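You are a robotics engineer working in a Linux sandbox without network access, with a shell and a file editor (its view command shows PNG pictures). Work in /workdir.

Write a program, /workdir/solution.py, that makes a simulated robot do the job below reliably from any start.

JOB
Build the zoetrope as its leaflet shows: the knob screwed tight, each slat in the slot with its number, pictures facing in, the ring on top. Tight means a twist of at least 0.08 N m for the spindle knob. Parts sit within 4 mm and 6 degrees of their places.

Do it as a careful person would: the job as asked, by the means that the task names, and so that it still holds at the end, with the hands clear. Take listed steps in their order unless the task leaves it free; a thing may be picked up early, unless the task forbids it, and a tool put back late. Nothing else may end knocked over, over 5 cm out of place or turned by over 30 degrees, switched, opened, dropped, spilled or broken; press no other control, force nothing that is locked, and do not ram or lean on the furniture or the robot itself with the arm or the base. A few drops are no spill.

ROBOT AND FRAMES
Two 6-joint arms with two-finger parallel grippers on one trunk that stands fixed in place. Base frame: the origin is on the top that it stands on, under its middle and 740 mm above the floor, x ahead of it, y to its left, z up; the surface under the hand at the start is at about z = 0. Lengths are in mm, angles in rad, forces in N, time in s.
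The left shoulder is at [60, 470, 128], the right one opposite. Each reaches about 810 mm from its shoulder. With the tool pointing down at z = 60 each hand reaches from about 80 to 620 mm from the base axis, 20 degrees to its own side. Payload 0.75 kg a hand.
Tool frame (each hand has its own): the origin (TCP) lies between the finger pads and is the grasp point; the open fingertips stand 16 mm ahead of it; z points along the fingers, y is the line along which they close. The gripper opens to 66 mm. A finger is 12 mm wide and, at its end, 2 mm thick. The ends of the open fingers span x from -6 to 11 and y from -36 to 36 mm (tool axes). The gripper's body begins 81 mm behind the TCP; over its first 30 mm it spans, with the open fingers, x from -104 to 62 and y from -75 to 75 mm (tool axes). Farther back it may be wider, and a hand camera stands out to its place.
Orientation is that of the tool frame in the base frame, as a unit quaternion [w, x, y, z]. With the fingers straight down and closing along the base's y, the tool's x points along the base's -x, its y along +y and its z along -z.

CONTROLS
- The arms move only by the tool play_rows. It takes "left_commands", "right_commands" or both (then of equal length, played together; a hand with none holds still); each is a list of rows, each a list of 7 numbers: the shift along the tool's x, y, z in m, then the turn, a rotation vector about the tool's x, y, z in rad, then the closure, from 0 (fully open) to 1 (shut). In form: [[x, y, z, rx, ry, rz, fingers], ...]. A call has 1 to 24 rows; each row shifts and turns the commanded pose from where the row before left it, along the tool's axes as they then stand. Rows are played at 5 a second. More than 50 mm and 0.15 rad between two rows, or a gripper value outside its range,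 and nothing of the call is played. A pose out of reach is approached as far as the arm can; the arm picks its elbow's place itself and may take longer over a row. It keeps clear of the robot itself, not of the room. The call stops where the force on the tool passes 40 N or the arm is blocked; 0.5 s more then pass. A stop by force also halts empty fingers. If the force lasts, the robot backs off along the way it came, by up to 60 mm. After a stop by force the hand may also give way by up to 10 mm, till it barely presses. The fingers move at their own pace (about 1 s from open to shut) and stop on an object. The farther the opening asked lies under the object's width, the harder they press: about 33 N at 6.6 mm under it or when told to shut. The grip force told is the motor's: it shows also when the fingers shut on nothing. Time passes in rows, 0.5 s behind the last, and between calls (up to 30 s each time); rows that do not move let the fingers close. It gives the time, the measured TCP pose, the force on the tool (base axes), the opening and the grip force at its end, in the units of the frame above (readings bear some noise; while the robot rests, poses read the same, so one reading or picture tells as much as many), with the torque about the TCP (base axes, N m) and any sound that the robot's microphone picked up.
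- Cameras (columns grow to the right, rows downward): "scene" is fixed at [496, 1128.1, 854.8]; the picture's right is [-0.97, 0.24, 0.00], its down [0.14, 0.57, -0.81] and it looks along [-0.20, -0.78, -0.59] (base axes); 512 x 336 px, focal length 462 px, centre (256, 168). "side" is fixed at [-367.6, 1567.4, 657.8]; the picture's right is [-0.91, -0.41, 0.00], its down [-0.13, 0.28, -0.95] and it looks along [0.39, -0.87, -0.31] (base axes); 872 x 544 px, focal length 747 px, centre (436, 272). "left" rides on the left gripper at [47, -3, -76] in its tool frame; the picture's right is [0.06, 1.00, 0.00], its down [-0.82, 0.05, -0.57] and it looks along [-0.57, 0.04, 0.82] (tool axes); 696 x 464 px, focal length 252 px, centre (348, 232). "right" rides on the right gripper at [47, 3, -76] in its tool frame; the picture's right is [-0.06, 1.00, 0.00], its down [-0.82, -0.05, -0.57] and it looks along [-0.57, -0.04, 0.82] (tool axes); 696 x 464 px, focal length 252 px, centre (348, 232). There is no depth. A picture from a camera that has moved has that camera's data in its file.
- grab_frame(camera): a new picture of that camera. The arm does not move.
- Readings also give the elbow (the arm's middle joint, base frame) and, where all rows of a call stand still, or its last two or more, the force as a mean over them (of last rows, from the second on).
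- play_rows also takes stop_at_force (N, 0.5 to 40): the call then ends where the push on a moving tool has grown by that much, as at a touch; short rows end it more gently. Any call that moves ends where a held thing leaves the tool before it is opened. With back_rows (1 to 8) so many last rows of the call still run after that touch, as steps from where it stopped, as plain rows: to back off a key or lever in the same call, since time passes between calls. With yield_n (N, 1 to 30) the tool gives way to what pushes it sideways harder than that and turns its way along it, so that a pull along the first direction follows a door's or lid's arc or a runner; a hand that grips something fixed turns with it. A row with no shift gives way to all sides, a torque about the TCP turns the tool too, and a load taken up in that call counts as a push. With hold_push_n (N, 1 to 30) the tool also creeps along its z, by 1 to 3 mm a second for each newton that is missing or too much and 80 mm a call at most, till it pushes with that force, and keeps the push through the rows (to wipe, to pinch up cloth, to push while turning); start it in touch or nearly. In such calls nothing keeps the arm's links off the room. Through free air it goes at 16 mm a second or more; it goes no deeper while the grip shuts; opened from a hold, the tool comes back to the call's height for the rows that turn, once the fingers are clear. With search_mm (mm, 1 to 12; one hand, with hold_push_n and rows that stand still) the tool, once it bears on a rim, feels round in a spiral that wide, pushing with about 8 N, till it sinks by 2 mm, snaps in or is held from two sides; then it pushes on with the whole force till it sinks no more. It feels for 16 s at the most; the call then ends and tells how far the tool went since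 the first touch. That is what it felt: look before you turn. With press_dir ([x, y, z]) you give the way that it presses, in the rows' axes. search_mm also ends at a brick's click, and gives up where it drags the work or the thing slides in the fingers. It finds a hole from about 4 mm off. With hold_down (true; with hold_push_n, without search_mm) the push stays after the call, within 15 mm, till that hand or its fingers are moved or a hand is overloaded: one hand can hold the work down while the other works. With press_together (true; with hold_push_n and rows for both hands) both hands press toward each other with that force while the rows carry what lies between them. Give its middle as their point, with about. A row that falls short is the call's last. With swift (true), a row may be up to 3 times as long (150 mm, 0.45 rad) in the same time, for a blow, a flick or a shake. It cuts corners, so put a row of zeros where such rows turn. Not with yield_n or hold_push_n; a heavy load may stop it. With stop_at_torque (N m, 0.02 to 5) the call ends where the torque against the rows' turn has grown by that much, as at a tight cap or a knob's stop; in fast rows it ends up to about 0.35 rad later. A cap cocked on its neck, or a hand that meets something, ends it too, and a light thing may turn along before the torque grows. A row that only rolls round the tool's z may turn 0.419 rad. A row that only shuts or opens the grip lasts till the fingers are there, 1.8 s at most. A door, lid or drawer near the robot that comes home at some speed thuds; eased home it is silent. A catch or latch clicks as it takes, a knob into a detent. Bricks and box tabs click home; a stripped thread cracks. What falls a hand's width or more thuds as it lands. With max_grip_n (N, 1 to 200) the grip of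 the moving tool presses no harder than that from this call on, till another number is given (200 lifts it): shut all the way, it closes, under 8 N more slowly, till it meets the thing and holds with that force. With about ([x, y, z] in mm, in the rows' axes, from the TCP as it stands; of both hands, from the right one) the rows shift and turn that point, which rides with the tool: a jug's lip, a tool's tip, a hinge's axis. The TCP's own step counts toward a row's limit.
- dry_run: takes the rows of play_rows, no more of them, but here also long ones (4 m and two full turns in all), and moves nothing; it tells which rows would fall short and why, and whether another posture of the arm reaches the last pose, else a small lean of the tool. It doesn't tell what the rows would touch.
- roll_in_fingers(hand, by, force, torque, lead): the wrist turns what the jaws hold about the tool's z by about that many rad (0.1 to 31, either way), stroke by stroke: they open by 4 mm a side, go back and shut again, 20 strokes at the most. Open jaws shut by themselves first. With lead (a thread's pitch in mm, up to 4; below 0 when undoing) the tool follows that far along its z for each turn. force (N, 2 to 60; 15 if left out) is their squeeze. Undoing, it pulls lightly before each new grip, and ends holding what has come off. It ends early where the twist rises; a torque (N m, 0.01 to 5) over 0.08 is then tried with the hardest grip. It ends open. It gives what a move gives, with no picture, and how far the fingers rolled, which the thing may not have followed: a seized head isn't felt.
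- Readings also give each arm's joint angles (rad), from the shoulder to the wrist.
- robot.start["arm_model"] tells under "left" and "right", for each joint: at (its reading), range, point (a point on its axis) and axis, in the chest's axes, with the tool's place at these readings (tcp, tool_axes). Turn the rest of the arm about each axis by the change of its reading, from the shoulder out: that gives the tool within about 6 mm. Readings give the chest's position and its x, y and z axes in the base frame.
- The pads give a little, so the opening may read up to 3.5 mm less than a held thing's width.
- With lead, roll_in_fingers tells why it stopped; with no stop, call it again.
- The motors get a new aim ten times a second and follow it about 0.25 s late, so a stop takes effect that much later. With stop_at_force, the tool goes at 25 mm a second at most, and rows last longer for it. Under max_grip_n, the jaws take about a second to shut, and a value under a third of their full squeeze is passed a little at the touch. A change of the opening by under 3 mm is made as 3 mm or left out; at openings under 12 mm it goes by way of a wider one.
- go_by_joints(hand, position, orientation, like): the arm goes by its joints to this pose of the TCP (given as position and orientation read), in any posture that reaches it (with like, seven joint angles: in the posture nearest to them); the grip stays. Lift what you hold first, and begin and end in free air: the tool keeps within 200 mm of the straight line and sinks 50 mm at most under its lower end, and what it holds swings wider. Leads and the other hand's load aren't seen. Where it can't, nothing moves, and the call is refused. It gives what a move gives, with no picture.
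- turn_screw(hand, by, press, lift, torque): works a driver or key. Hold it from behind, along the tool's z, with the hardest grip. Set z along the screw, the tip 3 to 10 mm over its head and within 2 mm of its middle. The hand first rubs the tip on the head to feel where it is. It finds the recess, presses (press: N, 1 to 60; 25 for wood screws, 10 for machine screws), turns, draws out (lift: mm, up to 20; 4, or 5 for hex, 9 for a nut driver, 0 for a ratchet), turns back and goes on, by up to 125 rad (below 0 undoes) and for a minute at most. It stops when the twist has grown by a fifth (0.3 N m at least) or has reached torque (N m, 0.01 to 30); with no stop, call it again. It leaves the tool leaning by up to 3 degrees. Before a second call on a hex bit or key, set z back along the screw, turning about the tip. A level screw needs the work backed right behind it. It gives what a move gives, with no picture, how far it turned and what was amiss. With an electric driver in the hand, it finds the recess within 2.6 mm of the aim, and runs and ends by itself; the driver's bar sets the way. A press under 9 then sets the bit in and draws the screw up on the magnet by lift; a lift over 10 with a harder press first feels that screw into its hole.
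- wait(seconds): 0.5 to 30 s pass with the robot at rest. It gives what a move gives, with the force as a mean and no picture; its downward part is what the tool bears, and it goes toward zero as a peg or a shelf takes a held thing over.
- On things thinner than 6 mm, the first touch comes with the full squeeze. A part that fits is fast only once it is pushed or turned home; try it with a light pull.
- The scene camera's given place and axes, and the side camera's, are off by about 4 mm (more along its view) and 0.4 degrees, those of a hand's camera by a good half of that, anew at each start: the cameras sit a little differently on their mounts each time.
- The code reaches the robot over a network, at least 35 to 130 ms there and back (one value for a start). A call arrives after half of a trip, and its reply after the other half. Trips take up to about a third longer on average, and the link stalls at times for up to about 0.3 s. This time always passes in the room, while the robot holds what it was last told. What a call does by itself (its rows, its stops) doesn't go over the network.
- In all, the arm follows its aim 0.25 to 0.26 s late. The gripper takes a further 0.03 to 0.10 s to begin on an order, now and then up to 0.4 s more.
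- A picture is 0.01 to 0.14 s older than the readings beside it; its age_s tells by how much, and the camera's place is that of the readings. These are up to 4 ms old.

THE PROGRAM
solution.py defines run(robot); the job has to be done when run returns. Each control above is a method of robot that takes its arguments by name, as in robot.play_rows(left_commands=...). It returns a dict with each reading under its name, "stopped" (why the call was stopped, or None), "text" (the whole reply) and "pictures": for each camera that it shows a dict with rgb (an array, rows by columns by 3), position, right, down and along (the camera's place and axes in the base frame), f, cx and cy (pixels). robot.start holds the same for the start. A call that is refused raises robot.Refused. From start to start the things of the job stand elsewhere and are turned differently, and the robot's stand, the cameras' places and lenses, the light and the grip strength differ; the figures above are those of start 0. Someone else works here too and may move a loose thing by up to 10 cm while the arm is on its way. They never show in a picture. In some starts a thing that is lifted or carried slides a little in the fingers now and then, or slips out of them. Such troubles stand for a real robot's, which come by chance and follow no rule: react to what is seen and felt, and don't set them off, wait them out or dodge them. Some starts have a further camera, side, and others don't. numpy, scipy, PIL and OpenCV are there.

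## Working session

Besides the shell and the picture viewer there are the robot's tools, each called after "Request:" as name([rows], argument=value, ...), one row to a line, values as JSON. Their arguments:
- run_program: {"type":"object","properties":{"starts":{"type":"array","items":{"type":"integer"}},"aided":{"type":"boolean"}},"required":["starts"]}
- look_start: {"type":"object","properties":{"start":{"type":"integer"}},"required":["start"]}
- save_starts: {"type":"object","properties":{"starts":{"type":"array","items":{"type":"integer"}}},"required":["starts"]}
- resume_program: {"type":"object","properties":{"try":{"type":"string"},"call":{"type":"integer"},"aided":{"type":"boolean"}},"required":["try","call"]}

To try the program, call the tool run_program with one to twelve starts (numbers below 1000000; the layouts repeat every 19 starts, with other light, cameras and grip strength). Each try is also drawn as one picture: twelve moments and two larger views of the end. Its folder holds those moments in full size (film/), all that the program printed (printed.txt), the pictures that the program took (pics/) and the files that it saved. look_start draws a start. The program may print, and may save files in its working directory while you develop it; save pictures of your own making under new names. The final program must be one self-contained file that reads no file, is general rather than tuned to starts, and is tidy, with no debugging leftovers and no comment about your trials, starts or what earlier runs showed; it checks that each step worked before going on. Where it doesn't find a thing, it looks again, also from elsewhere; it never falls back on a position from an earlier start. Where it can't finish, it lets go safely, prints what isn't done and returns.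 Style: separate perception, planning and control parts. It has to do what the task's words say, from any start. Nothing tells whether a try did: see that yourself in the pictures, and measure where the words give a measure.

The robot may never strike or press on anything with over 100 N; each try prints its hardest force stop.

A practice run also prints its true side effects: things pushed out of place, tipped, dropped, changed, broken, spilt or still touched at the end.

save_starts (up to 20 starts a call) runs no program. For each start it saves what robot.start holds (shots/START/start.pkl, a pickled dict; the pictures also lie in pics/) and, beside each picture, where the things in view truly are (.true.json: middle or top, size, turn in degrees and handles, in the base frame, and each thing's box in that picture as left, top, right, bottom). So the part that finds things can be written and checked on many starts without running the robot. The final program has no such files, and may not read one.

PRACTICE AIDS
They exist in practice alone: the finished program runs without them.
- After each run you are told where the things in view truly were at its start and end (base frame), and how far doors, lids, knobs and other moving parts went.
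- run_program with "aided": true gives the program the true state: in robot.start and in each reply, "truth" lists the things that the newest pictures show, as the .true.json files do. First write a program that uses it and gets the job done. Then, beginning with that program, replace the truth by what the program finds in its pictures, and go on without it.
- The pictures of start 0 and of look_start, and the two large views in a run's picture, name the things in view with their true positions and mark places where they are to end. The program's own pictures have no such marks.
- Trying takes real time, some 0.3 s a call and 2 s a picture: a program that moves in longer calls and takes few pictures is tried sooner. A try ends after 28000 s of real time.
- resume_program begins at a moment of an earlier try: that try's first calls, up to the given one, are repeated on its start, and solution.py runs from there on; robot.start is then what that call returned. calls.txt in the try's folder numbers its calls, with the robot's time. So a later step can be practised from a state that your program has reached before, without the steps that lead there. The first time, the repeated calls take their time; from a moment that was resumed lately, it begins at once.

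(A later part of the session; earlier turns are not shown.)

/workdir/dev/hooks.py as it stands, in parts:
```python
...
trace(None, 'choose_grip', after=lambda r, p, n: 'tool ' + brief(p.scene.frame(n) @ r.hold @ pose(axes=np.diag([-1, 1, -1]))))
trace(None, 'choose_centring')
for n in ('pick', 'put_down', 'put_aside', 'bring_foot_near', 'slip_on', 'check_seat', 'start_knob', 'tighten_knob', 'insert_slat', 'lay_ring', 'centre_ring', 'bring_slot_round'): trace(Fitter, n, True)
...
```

```bash
cd /workdir; grep -n "insert_slat 4" runs/040_start143/out.txt; awk '/insert_slat 4/{f=1} f' runs/040_start143/out.txt | cut -c1-230 | head -120
```

```text
236: 393   564  insert_slat 4
 393   564  insert_slat 4
 393   564   bring_slot_round 4
 393   564   pick 4
 393   564    choose_grip 4 -> (L,[ 0.   3.5 84. ]^180.0>-90,25.00) tool [512.6 215.3  93.4]^0.1>92
 397   575    refit v74 4 -> True fit(0.83,44) d[-0.2 -0.2 -0.7 -1.2 -2.1  0. ] est [511.3 209.8  51.9] ^0.3>1 true [511.0, 204.0, 52.0] ^0>-90.0
 404   582    close_on L -> True gap 1.9 off [ 0.2  0.2  0.  -4.3  2.7 -1.4]
 409   595   check_load L -> v75 fit(0.83,44) d[-0.2 -0.2 -0.7 -1.2 -2.1  0. ] slid [-0.1 -0.  -0.2 -1.2  0.   1.1]est [134.3  -7.9 117.1] ^0.5>-178 true [133.0, -10.0, 118.0] ^1>92.0
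 409   595   confirm_base L v75
 409   595    sight v75 disc -> True fit(0.99,328) d[-0.1 -0.1 -0.1 -0.1  0.3 -0.1] m2 est [223.8  -2.9  61.7] ^0.0>-58 true [222.0, -6.0, 61.0] ^0>-148.0
 417   602   lower 12.9 went 9.3 [-68.4  -0.2  59.4] gap 1.9
 418   604   lower 12.2 went 7.1 [-68.5   0.5  52.4] gap 1.9
 420   607   swing_round L 0.49 -> None
 421   608   lower 4.0 went 1.8 [-60.9 -31.2  53.3] gap 1.9
 424   611  check_seat 4
 425   611   sight v76 disc -> True fit(1.00,296) d[ 0.1 -0.1 -1.7 -0.4  0.5  0. ] m1 est [223.3  -2.4  61.7] ^0.1>-32 true [222.0, -6.0, 61.0] ^0>-123.0
 425   611   fit_at_seat v76 4 -> fit(0.94,50) fit(0.94,50) d[ 0.1 -0.   0.5  0.3  0.1 -0.7] est [163.3 -34.3  94.9] ^0.2>-152 true [161.0, -37.0, 94.0] ^0>117.0
 425   611  KEPT 5
 425   611  insert_slat 5
 425   611   bring_slot_round 5
 425   611   pick 5
 425   611    choose_grip 5 -> (L,[ 0.   3.5 84. ]^180.0>-90,25.00) tool [508.7 485.5  93.4]^0.2>91
 429   620    refit v77 5 -> True fit(0.55,29) d[-0.1  0.1 -0.3 -5.2 -0.8  0. ] est [503.5 481.3  52. ] ^0.3>1 true [505.0, 475.0, 52.0] ^2>-91.0
 436   626    close_on L -> True gap 1.9 off [-0.3 -0.7 -0.2  0.4 -0.8  2.5]
 441   640   check_load L -> v78 fit(0.55,29) d[-0.1  0.1 -0.3 -5.2 -0.8  0. ] slid [-0.1  0.1 -0.4 -0.4  0.1  1.1]est [134.1   3.3 114. ] ^0.4>178 true [132.0, 1.0, 114.0] ^0>87.0
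 441   640   confirm_base L v78
 441   640    sight v78 disc -> True fit(0.98,314) d[-0.1  0.1  0.1 -0.4 -0.1 -0.2] m2 est [223.2  -2.4  61.6] ^0.0>-32 true [222.0, -6.0, 61.0] ^0>-123.0
 445   644   lower 12.6 went 12.1 [-68.1   3.   56.2] gap 1.9
 446   646   lower 9.1 went 6.5 [-68.    2.9  49.8] gap 1.9
 448   649   swing_round L 0.56 -> None
 449   650   lower 4.0 went 0.5 [-59.3 -34.7  50. ] gap 1.9
 452   654  check_seat 5
 453   654   sight v79 disc -> True fit(1.00,277) d[ 0.1 -0.1 -0.7  0.3  0.3  0. ] m0 est [223.5  -2.2  61.6] ^0.1>-1 true [222.0, -6.0, 61.0] ^0>-91.0
 453   654   fit_at_seat v79 5 -> fit(0.94,50) fit(0.94,50) d[ 0.3 -0.3  0.5  0.5  0.1 -0.5] est [164.3 -35.9  95. ] ^0.6>-150 true [162.0, -39.0, 94.0] ^0>119.0
 453   654  KEPT 6
 453   654  insert_slat 6
 453   654   bring_slot_round 6
 453   654   pick 6
 453   654    choose_grip 6 -> (R,[ 0.  -3.5 84. ]^180.0>90,25.00) tool [ 485.8 -173.5   94.2]^0.5>-84
 457   664    refit v80 6 -> True fit(0.96,51) d[-0.   0.7 -0.1 -1.8  1.3 -0.2] est [ 484.5 -168.7   52.5] ^0.3>6 true [481.0, -174.0, 52.0] ^0>-84.0
 464   670    close_on R -> True gap 1.9 off [ 0.1  0.1 -0.2 -0.8 -0.7  1.6]
 469   685   check_load R -> v81 fit(0.96,51) d[-0.   0.7 -0.1 -1.8  1.3 -0.2] slid [-0.1  0.1  0.1 -0.5  0.2  0.6]est [136.9  -0.3 117.7] ^0.3>179 true [136.0, -3.0, 117.0] ^0>89.0
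 469   685   confirm_base R v81
 469   685    sight v81 disc -> True fit(0.97,226) d[-0.   0.1  0.   0.2  0.1 -0.1] m2 est [223.6  -2.1  61.6] ^0.1>-1 true [222.0, -6.0, 61.0] ^0>-91.0
 478   692   settle failed 8 [-0.2 -0.1 -0.   0.6 -2.4 -2.4]
 479   694   lower 11.5 went 5.0 [-68.1  -3.3  62.2] gap 1.9
 482   696   check_load R -> v82 fit(0.97,226) d[-0.   0.1  0.   0.2  0.1 -0.1] slid [-0.   0.1  0.1 -0.4  0.1  0.8]est [133.1  -1.6 117.5] ^0.1>180 true [132.0, -4.0, 117.0] ^0>90.0
 482   696   confirm_base R v82
 482   696    sight v82 disc -> True fit(0.99,234) d[-0.   0.2  2.   0.  -0.2 -0. ] m1 est [223.7  -2.3  61.6] ^0.2>1 true [222.0, -6.0, 61.0] ^0>-89.0
 487   701   lower 13.6 went 7.2 [-66.3  -1.8  62.3] gap 1.9
 492   711   check_slat_face R -> None fit(0.87,48) d[-0.2  0.1 -0.  -0.2  0.4  2.1] est [157.1  -4.6 199.3] ^0.6>-179 true [156.0, -8.0, 197.0] ^1>91.0
 496   719   check_load R -> v84 fit(0.87,48) d[-0.2  0.1 -0.  -0.2  0.4  2.1] slid [-0.   0.   0.   0.3  0.   2.7]est [136.9  -5.4 116. ] ^0.0>-179 true [136.0, -8.0, 116.0] ^0>91.0
 496   719   confirm_base R v84
 496   719    sight v84 disc -> True fit(0.97,219) d[ 0.  -0.1 -0.1 -0.1 -0.2 -0. ] m0 est [223.6  -2.5  61.6] ^0.2>1 true [222.0, -6.0, 61.0] ^0>-89.0
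 505   727   lower 13.4 went 11.6 [-68.8  -1.9  57.6] gap 1.9
 506   728   lower 10.4 went 7.3 [-68.9  -3.   50.4] gap 1.9
 508   731   swing_round R 0.50 -> None
 509   732   lower 4.0 went 0.2 [-59.4 -33.9  50.4] gap 1.9
 512   736  check_seat 6
 513   736   sight v85 disc -> True fit(0.99,186) d[ 0.1 -0.2  1.1 -0.2 -0.1  0.1] m0 est [223.4  -2.6  61.7] ^0.2>30 true [222.0, -6.0, 61.0] ^0>-60.0
 513   736   fit_at_seat v85 6 -> fit(0.98,52) fit(0.98,52) d[ 0.8 -0.8  0.8 -0.5  0.2 -0.4] est [163.4 -37.4  95. ] ^1.3>-149 true [162.0, -40.0, 95.0] ^2>120.0
 513   736  KEPT 7
 513   736  insert_slat 7
 513   736   bring_slot_round 7
 513   736   pick 7
 513   736    choose_grip 7 -> (L,[ 0.   3.5 84. ]^180.0>-90,25.00) tool [511.  323.4  93.4]^0.1>91
 517   747    refit v86 7 -> True fit(0.70,44) d[ 0.2  1.  -0.4  2.1 -3.5 -0. ] est [513.8 316.1  51.8] ^1.1>0 true [502.0, 308.0, 54.0] ^8>-91.0
 526   755    settle failed 8 [ 0.  -0.4  0.2  2.2  4.3  6.7]
 527   756    STOPPED stopped in row 4 (left hand): the force on the tool passed its limit at 40 N (the readings are from after the stop); the commanded pose is now the mea
 530   760    close_on L -> False gap 24.6 off [-0.2 -1.7  0.4  2.1  4.9 63.9]
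 530   760    find 7
 530   760     read_racks 
 541   777     read_racks  -> None [(7, [502.0, 320.0]), (8, [500.0, -331.0]), (9, [499.0, 427.0]), (10, [477.0, -115.0]), (11, [495.0, -277.0]), (12, [502.0, 265.0])]
 541   777    choose_grip 7 -> (L,[ 0.  -3.5 84. ]^180.0>90,25.00) tool [500.7 316.2  94.4]^0.7>-90
 545   785    refit v91 7 -> True fit(0.60,32) d[ 0.5 -1.8  0.   4.3 -5.1  0.4] est [504.1 314.1  53.3] ^2.5>-0 true [503.0, 312.0, 52.0] ^0>-91.0
 549   789    close_on L -> True gap 1.9 off [-0.  -0.3 -0.1 -0.2 -0.6 -1.4]
 554   803   check_load L -> v92 fit(0.60,32) d[ 0.5 -1.8  0.   4.3 -5.1  0.4] slid [ 0.   0.  -0.2  4.5  0.   3.4]est [136.8  -7.2 112.2] ^0.3>-179 true [135.0, -10.0, 114.0] ^1>90.0
 554   803   confirm_base L v92
 554   803    sight v92 disc -> True fit(0.92,167) d[-0.2  0.1  0.  -0.1 -0.6 -0.2] m1 est [223.4  -2.7  61.6] ^0.1>30 true [222.0, -6.0, 61.0] ^0>-60.0
 563   811   lower 14.9 went 12.1 [-68.3   0.4  58.2] gap 1.9
 564   812   lower 11.1 went 7.1 [-68.2   1.3  51. ] gap 1.9
 565   813   TROUBLE swing_round the left hand cannot reach [156.  -7. 137.]
 565   813  EXC Trouble('the left hand cannot reach [156.  -7. 137.]') [('mount', 2867), ('mount', 2684), ('insert_slat', 2570), ('swing_round', 2500), ('joints_for', 1554)]
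 566   815  insert_slat 7
 566   815   bring_slot_round 7
 566   815   pick 7
 569   817   check_load L -> v93 fit(0.92,167) d[-0.2  0.1  0.  -0.1 -0.6 -0.2] slid [ 0.2 -0.  -0.2  3.9 -0.   5.8]est [135.8  -3.6 118. ] ^0.8>-180 true [134.0, -7.0, 120.0] ^0>90.0
 569   817   confirm_base L v93
 569   817    sight v93 disc -> True fit(0.93,194) d[-0.1 -0.1 -1.7 -0.6 -0.3 -0. ] m1 est [222.8  -3.   61.6] ^0.2>28 true [221.0, -6.0, 61.0] ^0>-62.0
 576   824   lower 13.3 went 8.3 [-68.5   2.6  60.3] gap 1.9
 577   825   lower 13.3 went 9.4 [-68.2   4.4  50.8] gap 1.9
 578   826   TROUBLE swing_round the left hand cannot reach [155.  -5. 141.]
 578   826  EXC Trouble('the left hand cannot reach [155.  -5. 141.]') [('mount', 2867), ('mount', 2684), ('insert_slat', 2570), ('swing_round', 2500), ('joints_for', 1554)]
 579   828  insert_slat 7
 579   828   bring_slot_round 7
 579   828   pick 7
 582   830   check_load L -> v94 fit(0.93,194) d[-0.1 -0.1 -1.7 -0.6 -0.3 -0. ] slid [ 0.1 -0.  -0.2  3.9 -0.   5.9]est [135.2  -1.4 121.7] ^0.7>178 true [134.0, -5.0, 124.0] ^0>88.0
 582   830   confirm_base L v94
 582   830    sight v94 disc -> True fit(0.93,199) d[ 0.  -0.  -0.5 -0.1  0.1  0. ] m0 est [222.7  -2.9  61.6] ^0.2>28 true [221.0, -6.0, 61.0] ^0>-62.0
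 592   839   lower 15.5 went 12.9 [-68.1   3.4  57.8] gap 1.9
 593   840   lower 10.9 went 7.7 [-68.2   3.5  50. ] gap 1.9
 594   841   TROUBLE swing_round the left hand cannot reach [154.  -4. 138.]
 594   841  EXC Trouble('the left hand cannot reach [154.  -4. 138.]') [('mount', 2867), ('mount', 2684), ('insert_slat', 2570), ('swing_round', 2500), ('joints_for', 1554)]
 595   843  insert_slat 7
 595   843   bring_slot_round 7
 595   843   pick 7
 598   845   check_load L -> v95 fit(0.93,199) d[ 0.  -0.  -0.5 -0.1  0.1  0. ] slid [ 0.1 -0.  -0.4  3.9  0.1  5.8]est [135.1   0.6 115.1] ^0.2>178 true [134.0, -3.0, 117.0] ^1>87.0
 598   845   confirm_base L v95
 598   845    sight v95 disc -> True fit(0.97,198) d[-0.   0.1 -1.1  0.1 -0.  -0.1] m0 est [222.9  -2.9  61.6] ^0.1>27 true [221.0, -6.0, 61.0] ^0>-64.0
 601   849   lower 14.2 went 14.5 [-68.1   5.   55.1] gap 1.9
 602   850   lower 8.1 went 6.0 [-67.9   5.1  49.1] gap 1.9
 603   851   TROUBLE swing_round the left hand cannot reach [155.  -4. 138.]
 603   851  EXC Trouble('the left hand cannot reach [155.  -4. 138.]') [('mount', 2867), ('mount', 2684), ('insert_slat', 2570), ('swing_round', 2500), ('joints_for', 1554)]
 604   853  put_down L [505.9 314.4  10.9]^2.5>-0
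 612   867   lower 22.8 went 11.5 [286.4 314.1  18. ] gap 1.9
 616   874  KEPT end
 616   874  END ['foot', 'bearing', 'disc', 'spacer', 'knob', 1, 2, 3, 4, 5, 6] cpu 75
```

```bash
cd /workdir; python - <<'EOF'
import glob,re,numpy as np
S=[]
for f in sorted(glob.glob('runs/03[3-9]_*/out.txt')+glob.glob('runs/04*/out.txt')):
    for l in open(f):
        m=re.search(r'refit v(\d+) (\d+) -> (\w+) fit\(([\d.]+),(\d+)\) d\[(.*?)\].*?(true.*\^([\d.]+))?>',l)
        if m:
            t=re.search(r'true .*\^([\d.]+)',l)
            S.append((float(m[4]),int(m[5]),f[5:18],m[1],m[2],np.array(m[6].split(),float),float(t[1]) if t else -1))
print(len(S)); sh=np.array([s[0] for s in S]); print(np.percentile(sh,[0,0.5,1,2,5,10,25,50,75]))
for s in sorted(S,key=lambda s:s[0])[:25]: print(s)
T=np.array([s[6] for s in S]); print('tilt',np.percentile(T[T>=0],[50,90,99,100]))
D=np.array([s[5] for s in S]); print(np.percentile(abs(D),[50,90,99,100],axis=0))
C=[]
for f in sorted(glob.glob('runs/03[3-9]_*/out.txt')+glob.glob('runs/04*/out.txt')):
    for l in open(f):
        m=re.search(r'close_on .*-> (\w+) gap ([\d.]+) off \[(.*?)\]',l)
        if m and m[1]=='True': C.append((float(m[2]),*np.array(m[3].split(),float)))
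C=np.array(C); m=C[:,0]<4
print('slat close_on lateral',m.sum(),np.percentile(np.hypot(C[m,4],C[m,5]),[50,75,90,97,99,100]))
print('other close_on lateral',(~m).sum(),np.percentile(np.hypot(C[~m,4],C[~m,5]),[50,75,90,97,99,100]))
EOF
```

```text
563
[0.55   0.6462 0.7    0.7424 0.79   0.83   0.87   0.91   0.94  ]
(0.55, 29, '040_start143/', '77', '5', array([-0.1,  0.1, -0.3, -5.2, -0.8,  0. ]), 2.0)
(0.6, 32, '040_start143/', '91', '7', array([ 0.5, -1.8,  0. ,  4.3, -5.1,  0.4]), 0.0)
(0.63, 40, '037_start122/', '90', '11', array([ 0.2,  0.9, -0.4, -0.8, -1.6,  0. ]), 0.0)
(0.65, 41, '037_start121/', '59', '1', array([-0.4,  0.2, -0.9, -0.3,  4.3,  0.1]), 0.0)
(0.68, 43, '037_start122/', '81', '8', array([ 0. , -0.2, -0.4,  0.9,  1.6, -0.1]), 0.0)
(0.7, 44, '037_start117/', '96', '11', array([-0.1,  0.2, -0.1,  1.5,  2.8, -0.2]), 0.0)
(0.7, 44, '040_start143/', '86', '7', array([ 0.2,  1. , -0.4,  2.1, -3.5, -0. ]), 8.0)
(0.71, 45, '038_start137/', '79', '6', array([-0.1,  0.2, -0. ,  0.7,  1.4,  0.1]), 0.0)
(0.72, 38, '035_start112/', '72', '5', array([ 0.2,  0.1,  1. ,  0.8,  0.3, -0.2]), 0.0)
(0.72, 38, '035_start96/o', '64', '3', array([ 0. ,  0.3, -1. , -2.3,  0.4, -0.7]), 0.0)
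(0.73, 46, '037_start121/', '86', '10', array([-0.2,  0.3,  0.2, -0.5,  4.1, -0. ]), 0.0)
(0.74, 39, '034_start96/o', '64', '3', array([ 0.1,  0.1, -0.7, -1.3,  0.4, -0.5]), 0.0)
(0.75, 47, '035_start95/o', '67', '3', array([ 0. ,  0.4, -0. ,  0.9,  1.1,  0.2]), 0.0)
(0.75, 47, '038_start134/', '59', '1', array([-0.2,  0.1, -0.9, -0.6,  4. ,  0.1]), 1.0)
(0.75, 47, '040_start144/', '60', '1', array([-0.3, -0.5, -0. ,  1.5,  4. , -0.1]), 1.0)
(0.76, 48, '037_start121/', '80', '8', array([ 0.2, -0. , -0.1,  0.1,  0.2,  0.2]), 0.0)
(0.76, 48, '038_start113/', '80', '8', array([ 0. ,  0.1,  0. , -0.3,  1.2, -0. ]), 0.0)
(0.76, 48, '038_start115/', '113', '11', array([-0.1,  0.2,  0.1,  0.4,  3.7, -0.1]), 0.0)
(0.76, 48, '038_start137/', '91', '10', array([0. , 0.2, 0.1, 0.5, 1.3, 0.2]), 0.0)
(0.77, 41, '034_start110/', '101', '12', array([ 1.4,  2.7, -1.2, -1.4, -0.3, -0.7]), 4.0)
(0.77, 41, '034_start66/o', '117', '5', array([-0. , -0. ,  0.1,  0.4, -0.3, -0. ]), 0.0)
(0.77, 41, '035_start96/o', '88', '11', array([-0. ,  0.2, -0.7, -2.1,  1.5, -0.6]), 0.0)
(0.77, 41, '037_start116/', '99', '5', array([-0.1,  0. ,  0.8,  0.3,  1.6, -0.1]), 0.0)
(0.77, 41, '038_start115/', '78', '1', array([-0.2, -0.2, -0.2,  0.3,  1.3, -0.3]), 1.0)
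(0.78, 49, '037_start114/', '90', '9', array([ 0.3,  0.7, -0.9,  0.7, -4.7,  0.1]), 0.0)
tilt [0. 0. 2. 8.]
[[0.1   0.2   0.3   0.9   1.2   0.2  ]
 [0.2   0.6   0.88  2.3   3.1   0.5  ]
 [0.5   1.352 1.238 4.6   4.738 0.7  ]
 [1.4   3.    1.8   5.2   5.8   0.8  ]]
slat close_on lateral 557 [0.90553851 1.33416641 1.90045264 2.54950976 3.04427157 5.07740091]
other close_on lateral 327 [0.9486833  1.49330344 2.43305827 3.89599737 5.46300231 6.53069675]
```

```bash
cd /workdir; grep -H "slipped out" runs/*/out.txt | grep TROUBLE | cut -c1-160; ls runs | wc -l; ls runs | sed 's/_.*//' | uniq -c | tail -22 | tr '\n' ' '; echo; cat runs/039_start144/printed.txt; ls runs/039_start144; df -h /workdir | tail -1
```

```text
runs/023_start41/out.txt:  97   152    TROUBLE pick the bearing slipped out of the hand
runs/037_start114/out.txt: 647   951   TROUBLE lay_ring the ring slipped out of the hand
144
      1 020       1 021       6 022      12 023       6 024       9 025       1 026       1 027       1 028       1 029       1 030       2 031       1 032       1 033      12 034      12 035       1 036      12 037      12 038      12 039       2 040       2 041 
Stopped: the ring is nowhere to be seen. Not done: ring.
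calls.txt
film
film.png
pics
printed.txt
solution.py
/dev/vda        252G  9.3G   72G  12% /
```

```bash
cd /workdir; for d in runs/03[4-8]_* runs/04*; do [ -f $d/out.txt ] && awk -v d=$(basename $d) '/lay_ring/{f=1} f&&/fit_at_seat|choose_centring|TROUBLE|lower|check_load/{s=$0; sub(/^ *[0-9]+ +[0-9]+ +/,"",s); n=split(s,a," "); printf "%s ", a[1]} END{print d}' $d/out.txt; done | sed 's/fit_at_seat/F/g; s/choose_centring/CENTRE/g; s/check_load/c/g; s/lower/l/g' | column -c 200
```

```text
bash: column: command not found
```

```bash
cd /workdir; for d in runs/03[4-8]_* runs/04*; do [ -f $d/out.txt ] && awk -v d=$(basename $d) '/lay_ring/{f=1} f&&/fit_at_seat|choose_centring|TROUBLE|lower|check_load/{s=$0; sub(/^ *[0-9]+ +[0-9]+ +/,"",s); n=split(s,a," "); printf "%s ", a[1]} END{print d}' $d/out.txt; done | sed 's/fit_at_seat/F/g; s/choose_centring/CENTRE/g; s/check_load/c/g; s/lower/l/g'; awk '/KEPT ring/{f=1} f' runs/037_start114/out.txt | cut -c1-220 | head -50; sed -n 1,400p runs/023_start41/out.txt | grep -B6 -A12 "slipped out" | cut -c1-200 | head -40
```

```text
c l F F 034_start101
c l F F 034_start105
c l F F 034_start108
c l F F 034_start110
c l F F 034_start47
c l F F F F CENTRE F F 034_start66
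034_start91
034_start95
034_start96
c l F F F F CENTRE F F 034_start97
c l F F 034_start98
c l F F F F CENTRE F F 034_start99
c l F F F F F F F F TROUBLE c l c l F F 035_start100
c l F F 035_start102
c l F F 035_start103
c l F F 035_start106
c l c l F F F F CENTRE F F 035_start107
035_start109
c l F F F F CENTRE F F 035_start111
c l F F F F F F F F TROUBLE c l F F 035_start112
035_start113
c l F F F F F F F F TROUBLE c l F F 035_start91
c l F F F F CENTRE F F 035_start95
c l F F F F CENTRE F F 035_start96
036_start109
c l F F 037_start109
037_start113
TROUBLE TROUBLE c l F F 037_start114
c l F F 037_start116
c l F F 037_start117
c l F F 037_start121
c l F F 037_start122
c l F F 037_start123
c l F F 037_start124
c l F F 037_start125
c l F F 037_start129
c l c l F F F F F F F F TROUBLE c l F F 037_start131
c l F F 038_start113
c l F F 038_start115
c l F F 038_start118
c l F F F F CENTRE F F 038_start119
c l c l F F 038_start120
c l F F 038_start126
c l F F F F CENTRE F F 038_start127
c l F F F F F F F F TROUBLE c l F F F 038_start128
c l F F F F F F 038_start130
c l F F 038_start132
c l F F F F F CENTRE F F 038_start134
c l F F F F CENTRE F F 038_start137
040_start143
c l F F 040_start144
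c l F F F F CENTRE F F 041_start143
c l F F 041_start162
 634   930  KEPT ring
 634   930  lay_ring 
 634   930   pick ring
 634   930    choose_grip ring -> (R,[ 51.9 -46.9  19. ]^180.0>-135,39.90) tool [ 308.5 -188.2   28.8]^0.1>45
 638   937    refit v103 ring -> True fit(0.95,120) d[-0.3  0.   0.   0.1  0.2 -0.2] est [ 256.7 -141.1   17.7] ^0.3>0 true [251.0, -144.0, 17.0] ^0>74.0
 643   943    close_on R -> True gap 16.1 off [ 0.1 -0.2 -0.   1.5  0.7 -0. ]
 645   947   STOPPED stopped in row 5 (right hand): the held thing left the tool; the commanded pose is now the measured one
 645   947   TROUBLE lay_ring the right hand was stopped on its way
 645   947  EXC Trouble('the right hand was stopped on its way') [('mount', 2833), ('mount', 2655), ('lay_ring', 2558), ('travel', 1696)]
 646   948  lay_ring 
 646   948   pick ring
 647   951   TROUBLE lay_ring the ring slipped out of the hand
 647   951  EXC Trouble('the ring slipped out of the hand') [('mount', 2833), ('mount', 2655), ('lay_ring', 2559), ('check_grip', 2185)]
 649   954  lay_ring 
 649   954   pick ring
 649   954    find ring
 652   958     candidates  -> ([ 252.5 -150.     9. ])
 652   958     likeliest v104 ring -> (0.99,[ 252.4 -158.1   10.4]^1.5>-0)
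 652   958     recognise ring [239.1 -50.3   0. ] -> v104 est [ 252.3 -158.3   18.4] ^1.5>-0 
 652   958    choose_grip ring -> (R,[ 51.9 -46.9  19. ]^180.0>-135,39.90) tool [ 304.1 -205.5   28.6]^1.5>45
 655   962    refit v105 ring -> True fit(0.97,127) d[-1.6  0.5  0.   0.7 -0.2 -1.1] est [ 253.  -158.3   17.3] ^0.2>0 true [247.0, -161.0, 17.0] ^0>76.0
 661   968    close_on R -> True gap 15.2 off [ 0.1 -0.1  0.   0.8 -0.  -0.2]
 663   974   confirm_base R
 666   978    dial v106 None
 666   978    sight v106 disc -> True fit(0.94,81) d[ 0.1 -0.1 -0.   0.  -0.4  0.2] m1 est [234.   19.1  61. ] ^0.3>-166 true [230.0, 16.0, 61.0] ^0>102.0
 667   978   check_load R v106 -> v107 fit(0.84,199) d[ 0.9 -0.   0.1 -1.2  0.2  1.3] slid [-0.9 -0.  -0.1  1.2  0.2 -1.3]est [231.9  18.7 172.6] ^0.6>-45 
 671   984   lower 22.8 went 17.6 [  0.4   0.9 123. ] gap 15.0
 674   988  centre_ring 
 675   988   sight v108 disc -> False fit(0.15,11) d[-0.  -0.   0.   2.  -1.8 -0. ]
 675   988   fit_at_seat v108 ring -> fit(0.97,105) fit(0.97,105) d[ 0.1  0.  -0.  -0.4  1.1  0.3] est [233.6  20.3 133.3] ^0.1>-0 
 675   988  check_seat ring
 676   988   sight v109 disc -> False fit(0.15,11) d[ 0.   0.   0.1  1.9 -0.5 -0. ]
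 676   988   fit_at_seat v109 ring -> fit(0.96,103) fit(0.96,103) d[ 0.   0.  -0.  -0.4  1.1  0. ] est [233.6  20.3 133. ] ^0.0>-0 
 678   994  KEPT end
 678   994  END ['foot', 'bearing', 'disc', 'spacer', 'knob', 1, 2, 3, 4, 5, 6, 7, 8, 9, 10, 11, 12, 'ring'] cpu 62
  86   136  slip_on bearing
  86   136   pick bearing
  86   136    choose_grip bearing -> (L,[ 3.5  0.  17.5]^180.0>-180,48.00) tool [503.4 511.4  17.3]^0.2>0
  89   143    refit v33 bearing -> True fit(0.68,53) d[ 0.2  0.3  0.  -0.1 -0.3 -0.7] est [499.8 511.1   5.1] ^0.5>0 true [500.0, 504.0, 6.0] ^0>149.0
  96   150    close_on L -> True gap 23.9 off [-0.2  0.3  0.4 -0.1 -0.1 -0. ]
  97   152    STOPPED stopped in row 6 (left hand): the held thing left the tool; the commanded pose is now the measured one
  97   152    TROUBLE pick the bearing slipped out of the hand
  98   153  bring_foot_near 
  98   153  slip_on bearing
  98   153   pick bearing
  98   153    find bearing
 101   156     candidates  -> ([496. 510.   0.])
 101   156     fit_tube v34 -> (0.74,[497.1 510.2  -0.1]^0.2>0)
 101   156     recognise v34 bearing -> True est [497.  510.2   5.9] ^0.2>0 true [497.0, 504.0, 6.0] ^0>157.0
 101   156    choose_grip bearing -> (L,[ 3.5 -0.  17.5]^180.0>180,48.00) tool [500.5 510.3  17.4]^0.2>0
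 104   159    refit v35 bearing -> True fit(0.72,55) d[ 0.1 -0.1  0.  -0.2  0.7 -0.5] est [496.8 510.9   5.5] ^0.3>0 true [497.0, 504.0, 6.0] ^0>157.0
 109   165    close_on L -> True gap 23.2 off [ 0.2  0.2  0.3  0.1  4.4 -0.4]
 113   174   check_load L -> v36 fit(0.64,38) d[-0.1 -0.  -0.   0.5 -1.  -0.8] est [238.    0.3 111.9] ^0.4>-75 true [232.0, -1.0, 112.0] ^0>81.0
 113   174   confirm_base L v36
```

```bash
cd /workdir; sed -n 655,705p runs/039_start144/calls.txt | cut -c1-200; ls runs/039_start144/pics | tail -60 | tr '\n' ' '
```

```text
655 1028.6 s play_rows
656 1028.7 s grab_frame
657 1030.9 s play_rows
658 1030.9 s grab_frame
659 1033.1 s play_rows
660 1033.2 s grab_frame
661 1035.2 s play_rows
662 1035.3 s grab_frame
663 1039.6 s play_rows
664 1039.6 s grab_frame
665 1042.4 s play_rows
666 1042.5 s grab_frame
667 1045.7 s play_rows
668 1045.8 s grab_frame
669 1048.2 s play_rows
670 1048.2 s grab_frame
671 1050.4 s play_rows
672 1050.5 s grab_frame
673 1053.3 s play_rows
674 1053.4 s grab_frame
675 1056.0 s play_rows
676 1059.0 s play_rows
677 1059.0 s grab_frame
678 1061.0 s play_rows
679 1061.1 s grab_frame
680 1063.0 s play_rows
681 1063.0 s grab_frame
682 1065.0 s play_rows
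683 1065.1 s grab_frame
684 1067.7 s play_rows
685 1067.7 s grab_frame
686 1069.9 s play_rows
687 1070.0 s grab_frame
688 1072.2 s play_rows
689 1072.2 s grab_frame
690 1074.3 s play_rows
691 1074.3 s grab_frame
692 1079.8 s play_rows
693 1079.9 s grab_frame
694 1082.7 s play_rows
695 1082.8 s grab_frame
696 1085.4 s play_rows
697 1085.5 s grab_frame
698 1088.3 s play_rows
699 1088.3 s grab_frame
700 1090.9 s play_rows
701 1093.3 s play_rows
702 1093.4 s grab_frame
703 1095.4 s play_rows
704 1095.4 s grab_frame
705 1098.0 s play_rows
787_right.json 787_right.png 789_right.json 789_right.png 791_right.json 791_right.png 793_right.json 793_right.png 796_right.json 796_right.png 798_right.json 798_right.png 800_right.json 800_right.png 802_right.json 802_right.png 805_left.json 805_left.png 807_left.json 807_left.png 809_left.json 809_left.png 811_left.json 811_left.png 813_left.json 813_left.png 815_left.json 815_left.png 817_left.json 817_left.png 819_left.json 819_left.png 821_left.json 821_left.png 823_left.json 823_left.png 825_left.json 825_left.png 827_left.json 827_left.png 830_right.json 830_right.png 832_right.json 832_right.png 834_right.json 834_right.png 837_right.json 837_right.png 839_right.json 839_right.png 841_right.json 841_right.png 843_right.json 843_right.png 845_right.json 845_right.png 847_right.json 847_right.png 849_right.json 849_right.png 
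```

```bash
cd /workdir; for d in 035_start100 035_start112 037_start131 038_start128; do echo == $d; awk '/KEPT ring/{f=1} f' runs/$d/out.txt | grep -v "dial \|sight" | sed 's/fit([0-9.,]*) fit/fit/' | cut -c1-200 | head -34; done
```

```text
== 035_start100
 622   954  KEPT ring
 622   954  lay_ring 
 622   954   pick ring
 622   954    choose_grip ring -> (R,[ 51.9 -46.9  19. ]^180.0>-135,39.90) tool [ 256.  -291.6   29.5]^0.6>45
 626   962    refit v104 ring -> True fit(0.97,126) d[ 0.2 -0.4 -0.  -0.2 -0.6 -1. ] est [ 203.8 -245.3   17.9] ^0.2>-0 
 631   967    close_on R -> True gap 15.6 off [-0.   0.1  0.4  0.8  0.1 -0.1]
 633   973   confirm_base R
 637   977   check_load R v105 -> v106 fit(0.86,233) d[ 1.5 -0.9 -0.   0.6  0.6  1.3] slid [-1.2 -1.3  0.  -0.8  0.4 -1.4]est [235.2  20.5 170.2] ^1.1>-29 
 642   983   lower 24.9 went 17.0 [ -1.7  -0.6 126.2] gap 15.5
 645   987  centre_ring 
 646   987   fit_at_seat v107 ring -> fit(0.62,79) d[ 3.1 -3.4 -0.  -2.4  0.9  5.6] est [233.8  20.9 138.6] ^4.6>-0 
 650   995   fit_at_seat v108 ring -> fit(0.97,207) d[ 2.6 -4.8 -0.  -3.4  0.2  6.1] est [232.6  20.3 139.1] ^5.5>-0 
 652   997   fit_at_seat v109 ring -> fit(0.97,213) d[ 2.5 -4.9 -0.  -3.8  0.1  6.4] est [232.2  20.2 139.3] ^5.5>-0 
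 654  1000   fit_at_seat v110 ring -> fit(0.86,181) d[ 2.7 -4.5 -0.  -3.4  0.3  6.1] est [232.6  20.4 139.1] ^5.3>-0 
 654  1000  check_seat ring
 655  1000   fit_at_seat v111 ring -> fit(0.88,185) d[ 2.6 -4.5 -0.  -3.5  0.3  6.1] est [232.6  20.5 139.1] ^5.2>-0 
 657  1003   fit_at_seat v112 ring -> fit(0.97,206) d[ 2.6 -4.8 -0.  -3.4  0.   6. ] est [232.6  20.2 139. ] ^5.5>-0 
 659  1005   fit_at_seat v113 ring -> fit(0.98,211) d[ 2.5 -5.  -0.  -3.6  0.2  6. ] est [232.4  20.3 139. ] ^5.6>-0 
 661  1008   fit_at_seat v114 ring -> fit(0.97,206) d[ 2.6 -4.8 -0.  -3.6  0.2  6. ] est [232.4  20.3 139. ] ^5.4>-0 
 661  1008   TROUBLE check_seat the ring does not sit in its place
 661  1008  EXC Trouble('the ring does not sit in its place') [('mount', 2830), ('mount', 2662), ('check_seat', 2403)]
 661  1008  lay_ring 
 661  1008   pick ring
 661  1008    choose_grip ring -> (L,[38.  58.7 19. ]^180.0>150,39.90) tool [270.5  79.  150. ]^0.0>-30
 665  1016    refit v115 ring -> True fit(0.92,119) d[ 2.6 -4.6 -0.   0.8  1.   0.1] est [232.6  20.9 139.1] ^5.3>-0 
 672  1022    close_on L -> True gap 16.2 off [-0.1 -0.5 -0.1  1.   0.4  1.1]
 674  1025   confirm_base L
 677  1028   check_load L v116 -> v117 fit(0.89,235) d[-1.1 -0.8  0.3  3.3 -1.8  0.1] slid [ 0.6 -1.2 -0.3 -3.7  0.1 -0.1]est [242.6  20.  176.2] ^1.6>1 
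 681  1034   lower 22.2 went 7.8 [  2.9  -1.  133.8] gap 16.0
 682  1035   confirm_base L
 685  1036   check_load L v118 -> v119 fit(0.81,225) d[-1.5 -1.3  0.3  3.9 -2.5 -0.6] slid [ 0.6 -1.9 -0.3 -4.6 -0.2  0.6]est [239.6  19.9 161. ] ^1.1>0 
 690  1042   lower 23.8 went 18.8 [ -0.2  -1.3 123.5] gap 16.0
 693  1046  centre_ring 
 694  1046   fit_at_seat v120 ring -> fit(0.98,129) d[ 0.1  0.2 -0.  -2.  -0.1  0.1] est [234.   19.8 133.1] ^0.2>-0 
== 035_start112
 718  1088  KEPT ring
 718  1088  lay_ring 
 718  1088   pick ring
 718  1088    choose_grip ring -> (R,[ 51.9 -46.9  19. ]^180.0>-135,39.90) tool [ 333.8 -246.2   28.7]^0.5>45
 722  1096    refit v111 ring -> True fit(0.93,141) d[-0.5 -0.1  0.   0.1  2.3 -0.5] est [ 282.  -196.8   17.8] ^0.1>0 
 730  1103    close_on R -> True gap 17.0 off [-0.3 -0.1 -0.2  0.3 -0.4  1.4]
 732  1108   confirm_base R
 736  1113   check_load R v112 -> v113 fit(0.88,245) d[ 0.5 -0.5  0.  -0.3  0.4  0.3] slid [-0.3 -0.6 -0.   0.2  0.5 -0.3]est [235.5   1.7 172.1] ^0.5>-30 
 739  1118   lower 22.4 went 16.2 [  1.6   1.4 125. ] gap 16.7
 742  1122  centre_ring 
 743  1122   fit_at_seat v114 ring -> fit(0.75,95) d[ 1.8  3.9 -0.   1.4  1.9  5.2] est [237.1   2.2 138.2] ^4.3>0 
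 747  1129   fit_at_seat v115 ring -> fit(0.96,216) d[3.1 4.4 0.  1.6 1.7 5.7] est [237.3   1.9 138.7] ^5.4>0 
 749  1132   fit_at_seat v116 ring -> fit(0.95,216) d[2.9 4.3 0.  1.8 1.2 6.4] est [237.5   1.4 139.4] ^5.2>0 
 751  1136   fit_at_seat v117 ring -> fit(0.93,212) d[3.1 4.4 0.  2.2 1.6 5.5] est [238.    1.8 138.4] ^5.3>0 
 751  1136  check_seat ring
 752  1136   fit_at_seat v118 ring -> fit(0.92,210) d[ 3.1  4.5 -0.   1.8  1.6  5.5] est [237.5   1.8 138.4] ^5.4>0 
 754  1139   fit_at_seat v119 ring -> fit(0.95,213) d[3.  4.5 0.  1.5 1.2 5.7] est [237.2   1.4 138.6] ^5.4>0 
 756  1142   fit_at_seat v120 ring -> fit(0.94,213) d[2.9 4.4 0.  1.7 1.2 6.4] est [237.4   1.5 139.3] ^5.3>0 
 758  1146   fit_at_seat v121 ring -> fit(0.93,210) d[3.1 4.4 0.  1.7 1.5 5.3] est [237.5   1.7 138.2] ^5.3>0 
 758  1146   TROUBLE check_seat the ring does not sit in its place
 758  1146  EXC Trouble('the ring does not sit in its place') [('mount', 2830), ('mount', 2662), ('check_seat', 2403)]
 758  1146  lay_ring 
 758  1146   pick ring
 758  1146    choose_grip ring -> (L,[21.5 66.6 19. ]^180.0>165,39.90) tool [258.9  68.1 149.5]^0.0>-15
 762  1155    refit v122 ring -> True fit(0.90,111) d[ 2.9  4.1 -0.  -1.4  0.7  0.7] est [236.7   1.8 139.2] ^5.1>0 
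 767  1160    close_on L -> True gap 14.6 off [ 0.3 -0.   0.2 -0.5 -0.  -1.2]
 769  1163   confirm_base L
 772  1166   check_load L v123 -> v124 fit(0.88,243) d[-1.   0.7  0.3  2.8 -1.9  1.1] slid [ 1.3  0.1 -0.3 -3.4 -0.2 -1.1]est [238.2  -3.3 174.6] ^1.0>-15 
 775  1171   lower 23.8 went 17.8 [  0.9   0.  124.6] gap 14.6
 778  1174  centre_ring 
 779  1174   fit_at_seat v125 ring -> fit(0.98,132) d[ 0.1  0.2 -0.   0.1  1.6  0.2] est [235.4   2.1 133.2] ^0.2>-0 
 779  1174  check_seat ring
 780  1174   fit_at_seat v126 ring -> fit(0.97,131) d[ 0.1  0.1 -0.   0.2  1.4  0.1] est [235.5   1.9 133.1] ^0.2>-0 
 782  1181  KEPT end
== 037_start131
 623   996  KEPT ring
 623   996  lay_ring 
 623   996   pick ring
 623   996    choose_grip ring -> (R,[ 51.9 -46.9  19. ]^180.0>-135,39.90) tool [ 337.3 -244.9   28.9]^0.4>45
 627  1004    refit v95 ring -> True fit(0.98,133) d[-0.3 -0.   0.  -2.7 -1.4 -0.6] est [ 282.7 -199.3   17.8] ^0.1>0 
 631  1009    close_on R -> True gap 15.6 off [ 0.2 -0.1 -0.1  0.4  0.7 -0.8]
 633  1014   confirm_base R
 637  1019   check_load R v96 -> v97 fit(0.85,222) d[-0.1 -0.3 -0.2  2.1  1.  -0.8] slid [ 0.2 -0.2  0.2 -2.3 -0.2  0.8]est [235.5  -1.3 172.9] ^0.5>-16 
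 641  1025   lower 22.4 went 10.1 [  2.9   0.2 131.5] gap 15.6
 642  1026   confirm_base R
 645  1026   check_load R v98 -> v99 fit(0.51,132) d[ 2.  -3.1 -0.5  5.7  3.4 -0.8] slid [-0.3 -3.7  0.5 -6.6  0.2  0.8]est [237.7   1.  159.2] ^3.5>-16 
 648  1032   lower 25.9 went 22.6 [  1.2   0.4 121.4] gap 15.2
 651  1036  centre_ring 
 652  1036   fit_at_seat v100 ring -> fit(0.48,70) d[ 3.6  0.2 -0.  -1.2 -0.2  5.4] est [230.3  -2.6 138.4] ^3.6>0 
 656  1043   fit_at_seat v101 ring -> fit(0.85,194) d[ 4.4 -2.6 -0.  -2.4 -0.7  6. ] est [228.6  -3.2 139. ] ^5.1>-0 
 658  1046   fit_at_seat v102 ring -> fit(0.95,216) d[ 4.5 -2.9 -0.  -2.9 -1.1  6. ] est [228.1  -3.6 138.9] ^5.4>-0 
 660  1050   fit_at_seat v103 ring -> fit(0.90,205) d[ 4.6 -2.9 -0.  -2.9 -0.7  6.2] est [228.1  -3.2 139.2] ^5.5>-0 
 660  1050  check_seat ring
 661  1050   fit_at_seat v104 ring -> fit(0.91,207) d[ 4.6 -2.9 -0.  -2.9 -0.7  6.1] est [228.1  -3.3 139.1] ^5.5>-0 
 663  1054   fit_at_seat v105 ring -> fit(0.86,191) d[ 4.5 -2.5 -0.  -2.3 -0.7  6. ] est [228.8  -3.2 138.9] ^5.1>-0 
 665  1056   fit_at_seat v106 ring -> fit(0.96,218) d[ 4.5 -2.9  0.  -2.8 -1.1  6.2] est [228.2  -3.6 139.1] ^5.4>-0 
 667  1060   fit_at_seat v107 ring -> fit(0.92,209) d[ 4.6 -2.9 -0.  -2.9 -0.9  6.3] est [228.1  -3.4 139.3] ^5.4>-0 
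 667  1060   TROUBLE check_seat the ring does not sit in its place
 667  1060  EXC Trouble('the ring does not sit in its place') [('mount', 2833), ('mount', 2665), ('check_seat', 2406)]
 667  1060  lay_ring 
 667  1060   pick ring
 667  1060    choose_grip ring -> (R,[-62.2 -31.9  19. ]^180.0>-60,39.90) tool [165.9 -35.2 150.1]^0.0>120
 670  1067    refit v108 ring -> True fit(0.72,118) d[ 3.2 -2.6  0.   0.3  1.3 -0.1] est [228.1  -2.5 139. ] ^4.1>-0 
 676  1073    close_on R -> True gap 16.7 off [ 0.2 -0.2 -0.1  0.7 -0.1  0.7]
 677  1075   confirm_base R
 680  1078   check_load R v109 -> v110 fit(0.78,215) d[ 1.3 -0.1  0.1 -0.5  1.2 -0.8] slid [ 0.8 -1.1 -0.1 -1.3 -0.2  0.8]est [227.6  -0.2 181.2] ^5.4>0 
 685  1085   lower 23.7 went 18.1 [  0.6   0.3 123.8] gap 16.7
 688  1089  centre_ring 
 689  1089   fit_at_seat v111 ring -> fit(0.95,149) d[-0.2 -0.2  0.  -0.5  1.1  0.3] est [230.7  -1.1 133.3] ^0.3>0 
== 038_start128
 612   949  KEPT ring
 612   949  lay_ring 
 612   949   pick ring
 612   949    choose_grip ring -> (R,[-69.9   3.5  19. ]^180.0>-90,39.90) tool [  80.5 -179.    22.6]^4.8>90
 616   958    refit v98 ring -> True fit(0.90,148) d[ 0.1 -0.8  0.   0.  -0.3 -1.5] est [ 150.9 -183.2   15.4] ^5.5>0 
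 621   963    close_on R -> True gap 15.1 off [ 0.   0.3 -0.6 -0.6  0.6 -0.5]
 623   969   confirm_base R
 627   974   check_load R v99 -> v100 fit(0.46,125) d[ 0.6 -1.7 -0.3  2.2 -3.9 -0.4] slid [0. 0. 0. 0. 0. 0.]est [230.3   0.7 172.2] ^0.6>30 
 636   983   lower 25.0 went 19.6 [  0.2  -0.1 123.8] gap 14.8
 639   988  centre_ring 
 640   988   fit_at_seat v101 ring -> fit(0.87,140) d[-2.8 -5.   0.  -2.4  5.7  5.8] est [228.1   7.2 138.8] ^5.8>0 
 644   996   fit_at_seat v102 ring -> fit(0.95,216) d[-2.6 -4.9 -0.  -2.4  5.7  6.1] est [228.1   7.1 139.1] ^5.5>0 
 646   999   fit_at_seat v103 ring -> fit(0.96,220) d[-2.7 -4.9  0.  -2.4  5.8  6.3] est [228.1   7.2 139.3] ^5.6>0 
 648  1003   fit_at_seat v104 ring -> fit(0.69,155) d[-1.3 -4.5 -0.  -0.3  6.2  4.5] est [230.2   7.5 137.5] ^4.7>0 
 648  1003  check_seat ring
 649  1003   fit_at_seat v105 ring -> fit(0.68,154) d[-1.4 -4.5 -0.  -0.2  6.3  4.5] est [230.3   7.6 137.4] ^4.7>0 
 651  1006   fit_at_seat v106 ring -> fit(0.97,220) d[-2.6 -4.9 -0.  -2.4  6.   6.4] est [228.1   7.5 139.4] ^5.5>0 
 653  1009   fit_at_seat v107 ring -> fit(0.97,221) d[-2.7 -5.   0.  -2.4  5.5  6.2] est [228.1   6.9 139.2] ^5.7>0 
 655  1013   fit_at_seat v108 ring -> fit(0.64,146) d[-1.1 -4.3 -0.   0.4  6.2  4.3] est [230.9   7.4 137.2] ^4.4>0 
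 655  1013   TROUBLE check_seat the ring does not sit in its place
 655  1013  EXC Trouble('the ring does not sit in its place') [('mount', 2851), ('mount', 2682), ('check_seat', 2423)]
 655  1013  lay_ring 
 655  1013   pick ring
 655  1013    choose_grip ring -> (L,[-62.2  31.9  19. ]^180.0>60,39.90) tool [167.   39.3 149.3]^0.0>-120
 659  1023    refit v109 ring -> True fit(0.67,107) d[-1.4 -2.4 -0.  -0.5  0.6 -0.6] est [228.3   8.3 137.7] ^2.7>0 
 664  1028    close_on L -> True gap 16.2 off [-0.4 -0.3 -0.1  0.4 -0.5  0.9]
 665  1030   confirm_base L
 668  1034   check_load L v110 -> v111 fit(0.94,222) d[-1.8 -1.4  0.3  1.7  2.9  0.6] slid [-2.1 -0.8 -0.3  3.4  0.  -0.6]est [230.1  10.9 180.9] ^5.1>0 
 671  1039   lower 23.5 went 18.1 [ -1.1  -2.1 123.8] gap 16.2
 674  1043  centre_ring 
 675  1043   fit_at_seat v112 ring -> fit(0.95,110) d[ 0.  -0.3  0.   0.4 -2.4  0.4] est [231.6  -1.4 133.4] ^0.3>0 
 679  1051   fit_at_seat v113 ring -> fit(0.94,196) d[ 0.1 -0.1  0.   0.2 -1.9  0.2] est [231.3  -0.9 133.2] ^0.2>-0 
 679  1051  check_seat ring
 680  1051   fit_at_seat v114 ring -> fit(0.95,198) d[ 0.1 -0.1  0.   0.2 -1.9  0.3] est [231.4  -0.9 133.3] ^0.1>-0 
```

```bash
cd /workdir; cat dev/shot.py dev/load.py dev/off.py dev/ed.py | cut -c1-220; ls dev
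```

```text
exec(open('/workdir/dev/load.py').read())
U6 = np.array([57.3, 57.3, 57.3, 1, 1, 1])
def shots(run):
    V = {}
    for d in pickle.load(open(f'/workdir/runs/{run}/shots.pkl', 'rb')): V[d['id']] = d
    def get(i):
        d = V[i]; rgb = cv2.imread(f'/workdir/runs/{run}/v/{i}.jpg')[..., ::-1]
        v = View(dict(rgb=rgb, f=d['focal'], cx=d['centre'][0] + .5, cy=d['centre'][1] + .5), d['camera']); v.__dict__.update(d)
        return v.without(carry(v.tool, h) for h in finger_hulls(v.gap))
    get.all = V
    return get
def truth(v, name): return [t for t in v.truth or [] if t['name'].endswith(name)]
if __name__ == '__main__' and len(__import__('sys').argv) > 2 and __import__('sys').argv[0].endswith('shot.py'):
    import sys; ims = []
    for a in sys.argv[1:]:
        if not a.isdigit(): g = shots(a); continue
        v = g(int(a)); items = []
        if v.load: items.append(carry(v.tool @ v.in_hand, np.concatenate(bodies(v.load))))
        else: items.append(np.zeros((1, 3)))
        items.append(np.concatenate([carry(f, b) for n, f in v.things.items() for b in bodies(n)]) if v.things else np.zeros((1, 3)))
        im = overlay(v, items, k=1); cv2.putText(im, a, (5, 20), 0, .7, (255, 255, 0), 2); ims.append(im)
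    sheet(ims, min(len(ims), 2 if len(ims) < 5 else 3), scale=1 if len(ims) < 5 else 0.75)
import os, glob, pickle
os.environ['OMP_NUM_THREADS']='1'; os.environ['OPENBLAS_NUM_THREADS']='1'
for _f in sorted(glob.glob('/workdir/src/*.py')): exec(compile(open(_f).read(), _f, 'exec'))
np.set_printoptions(precision=2, suppress=True, linewidth=220)
def overlay(v, items, box=None, k=2, gamma=1):
    im = cv2.resize((255*(v.rgb/255)**gamma).astype(np.uint8), None, fx=k, fy=k, interpolation=cv2.INTER_CUBIC)
    for P, col in zip(items, [(0,255,255),(255,0,255),(0,0,255),(0,255,0)]*9):
        for p in v.project(P):
            if np.all(np.abs(p) < 5000): cv2.circle(im, (int((p[0] + .5) * k), int((p[1] + .5) * k)), 1, col, -1)
    if box is not None:
        x0,y0,x1,y1=[int(b) for b in box]; im=cv2.copyMakeBorder(im,400*k,400*k,400*k,400*k,cv2.BORDER_CONSTANT)[(y0+400)*k:(y1+400)*k, (x0+400)*k:(x1+400)*k]
    return im
def around(v,p,r): u=np.clip(v.project(p),-100,800).astype(int); return (u[0]-r,u[1]-r,u[0]+r,u[1]+r)
def sheet(ims, cols, out='/workdir/tmp/m.png', scale=1):
    h=max(i.shape[0] for i in ims); w=max(i.shape[1] for i in ims); M=np.zeros((h*((len(ims)+cols-1)//cols),w*cols,3),np.uint8)
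    for j,i in enumerate(ims): M[j//cols*h:j//cols*h+i.shape[0],j%cols*w:j%cols*w+i.shape[1]]=i
    if scale!=1: M=cv2.resize(M,None,fx=scale,fy=scale,interpolation=cv2.INTER_AREA)
    cv2.imwrite(out,M[...,::-1])
def pts(shape,T,v): return placed(shape(carry(inverse(T),v.eye)),T).points
def load_log(run): return pickle.load(open(f'/workdir/runs/{run}/log.pkl','rb'))
class Replay:
    def __init__(s,L): s.start=L[0][2]
    def grab_frame(s,**k): return s.next
def views_of(run):
    L=load_log(run); st=L[0][2]; C=Calibration({s:Chain(st['arm_model'][s],pose(st['chest position'])) for s in SIDES}); R=Replay(L); A={s:Arm(R,s,C) for s in SIDES}; V=[]; tr=st.get('truth')
    for i,(n,k,r,tag) in enumerate(L):
        if 'left_position' in r:
            for a in A.values(): a.take(r)
        if n=='grab_frame' and k['camera'] in SIDES:
            R.next=r; v=A[k['camera']].look(); v.truth=r.get('truth'); v.call=i; v.tag=tag; V.append(v)
    return st,C,V
exec(open('/workdir/dev/shot.py').read())
class Dummy: Refused = KeyError
def offline(path):
    K, START, st = pickle.load(open('/workdir/runs/' + path + '.pkl', 'rb')); R = Dummy(); R.start = START
    job = Job(R); job.calibration.__dict__.update(K['cal']); job.scene.__dict__.update(K['scene']); job.scene.landmarks = job.calibration.landmarks; job.lookout.__dict__.update(K['look'])
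    for a, d in zip(job.arms, K['arms']): a.__dict__.update(d)
    return job
def put(arm, tool):
    arm.joints = arm.joints_for(tool); arm.read = arm.chain.forward(arm.joints)
import glob
def sub(old, new, count=1):
    hits = [f for f in sorted(glob.glob('/workdir/src/*.py')) if old in open(f).read()]
    assert len(hits) == 1 and (count is None or open(hits[0]).read().count(old) == count), (hits, old[:80], [open(h).read().count(old) for h in hits])
    s = open(hits[0]).read(); open(hits[0], 'w').write(s.replace(old, new))
def redef(head, new):
    """Replaces the def (or method) that begins with head."""
    hits = [f for f in sorted(glob.glob('/workdir/src/*.py')) if head in open(f).read()]
    assert len(hits) == 1 and open(hits[0]).read().count(head) == 1, (hits, head)
    L = open(hits[0]).read().split('\n'); i = next(i for i, l in enumerate(L) if head in l); ind = len(L[i]) - len(L[i].lstrip()); j = i + 1
    while j < len(L) and (not L[j].strip() or len(L[j]) - len(L[j].lstrip()) > ind): j += 1
    while not L[j - 1].strip(): j -= 1
    new = new.strip('\n')
    if not new:
        while j < len(L) - 1 and not L[j].strip(): j += 1
    L[i:j] = new.split('\n') if new else []; open(hits[0], 'w').write('\n'.join(L))
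base0.py
boards.py
build.sh
cal1.py
cal2.py
cal3.py
cal4.py
e1.py
e10.py
e11.py
e12.py
e13.py
e14.py
e15.py
e16.py
e17.py
e18.py
e19.py
e2.py
e3.py
e4.py
e5.py
e6.py
e7.py
e8.py
e9.py
ed.py
fric.py
grips.py
heap.py
hooks.py
kin0.py
lay.py
load.py
log0.py
mont.py
moved.py
off.py
plays.py
reg.py
reg2.py
reg3.py
shot.py
slide.py
spy.py
src_before_cloth
srv.py
sum.sh
t.py
t1.py
t2.py
vis0.py
x0.py
```

```bash
cd /workdir; python dev/shot.py 040_start143 74 77 86 91
```

```text
(no output)
```

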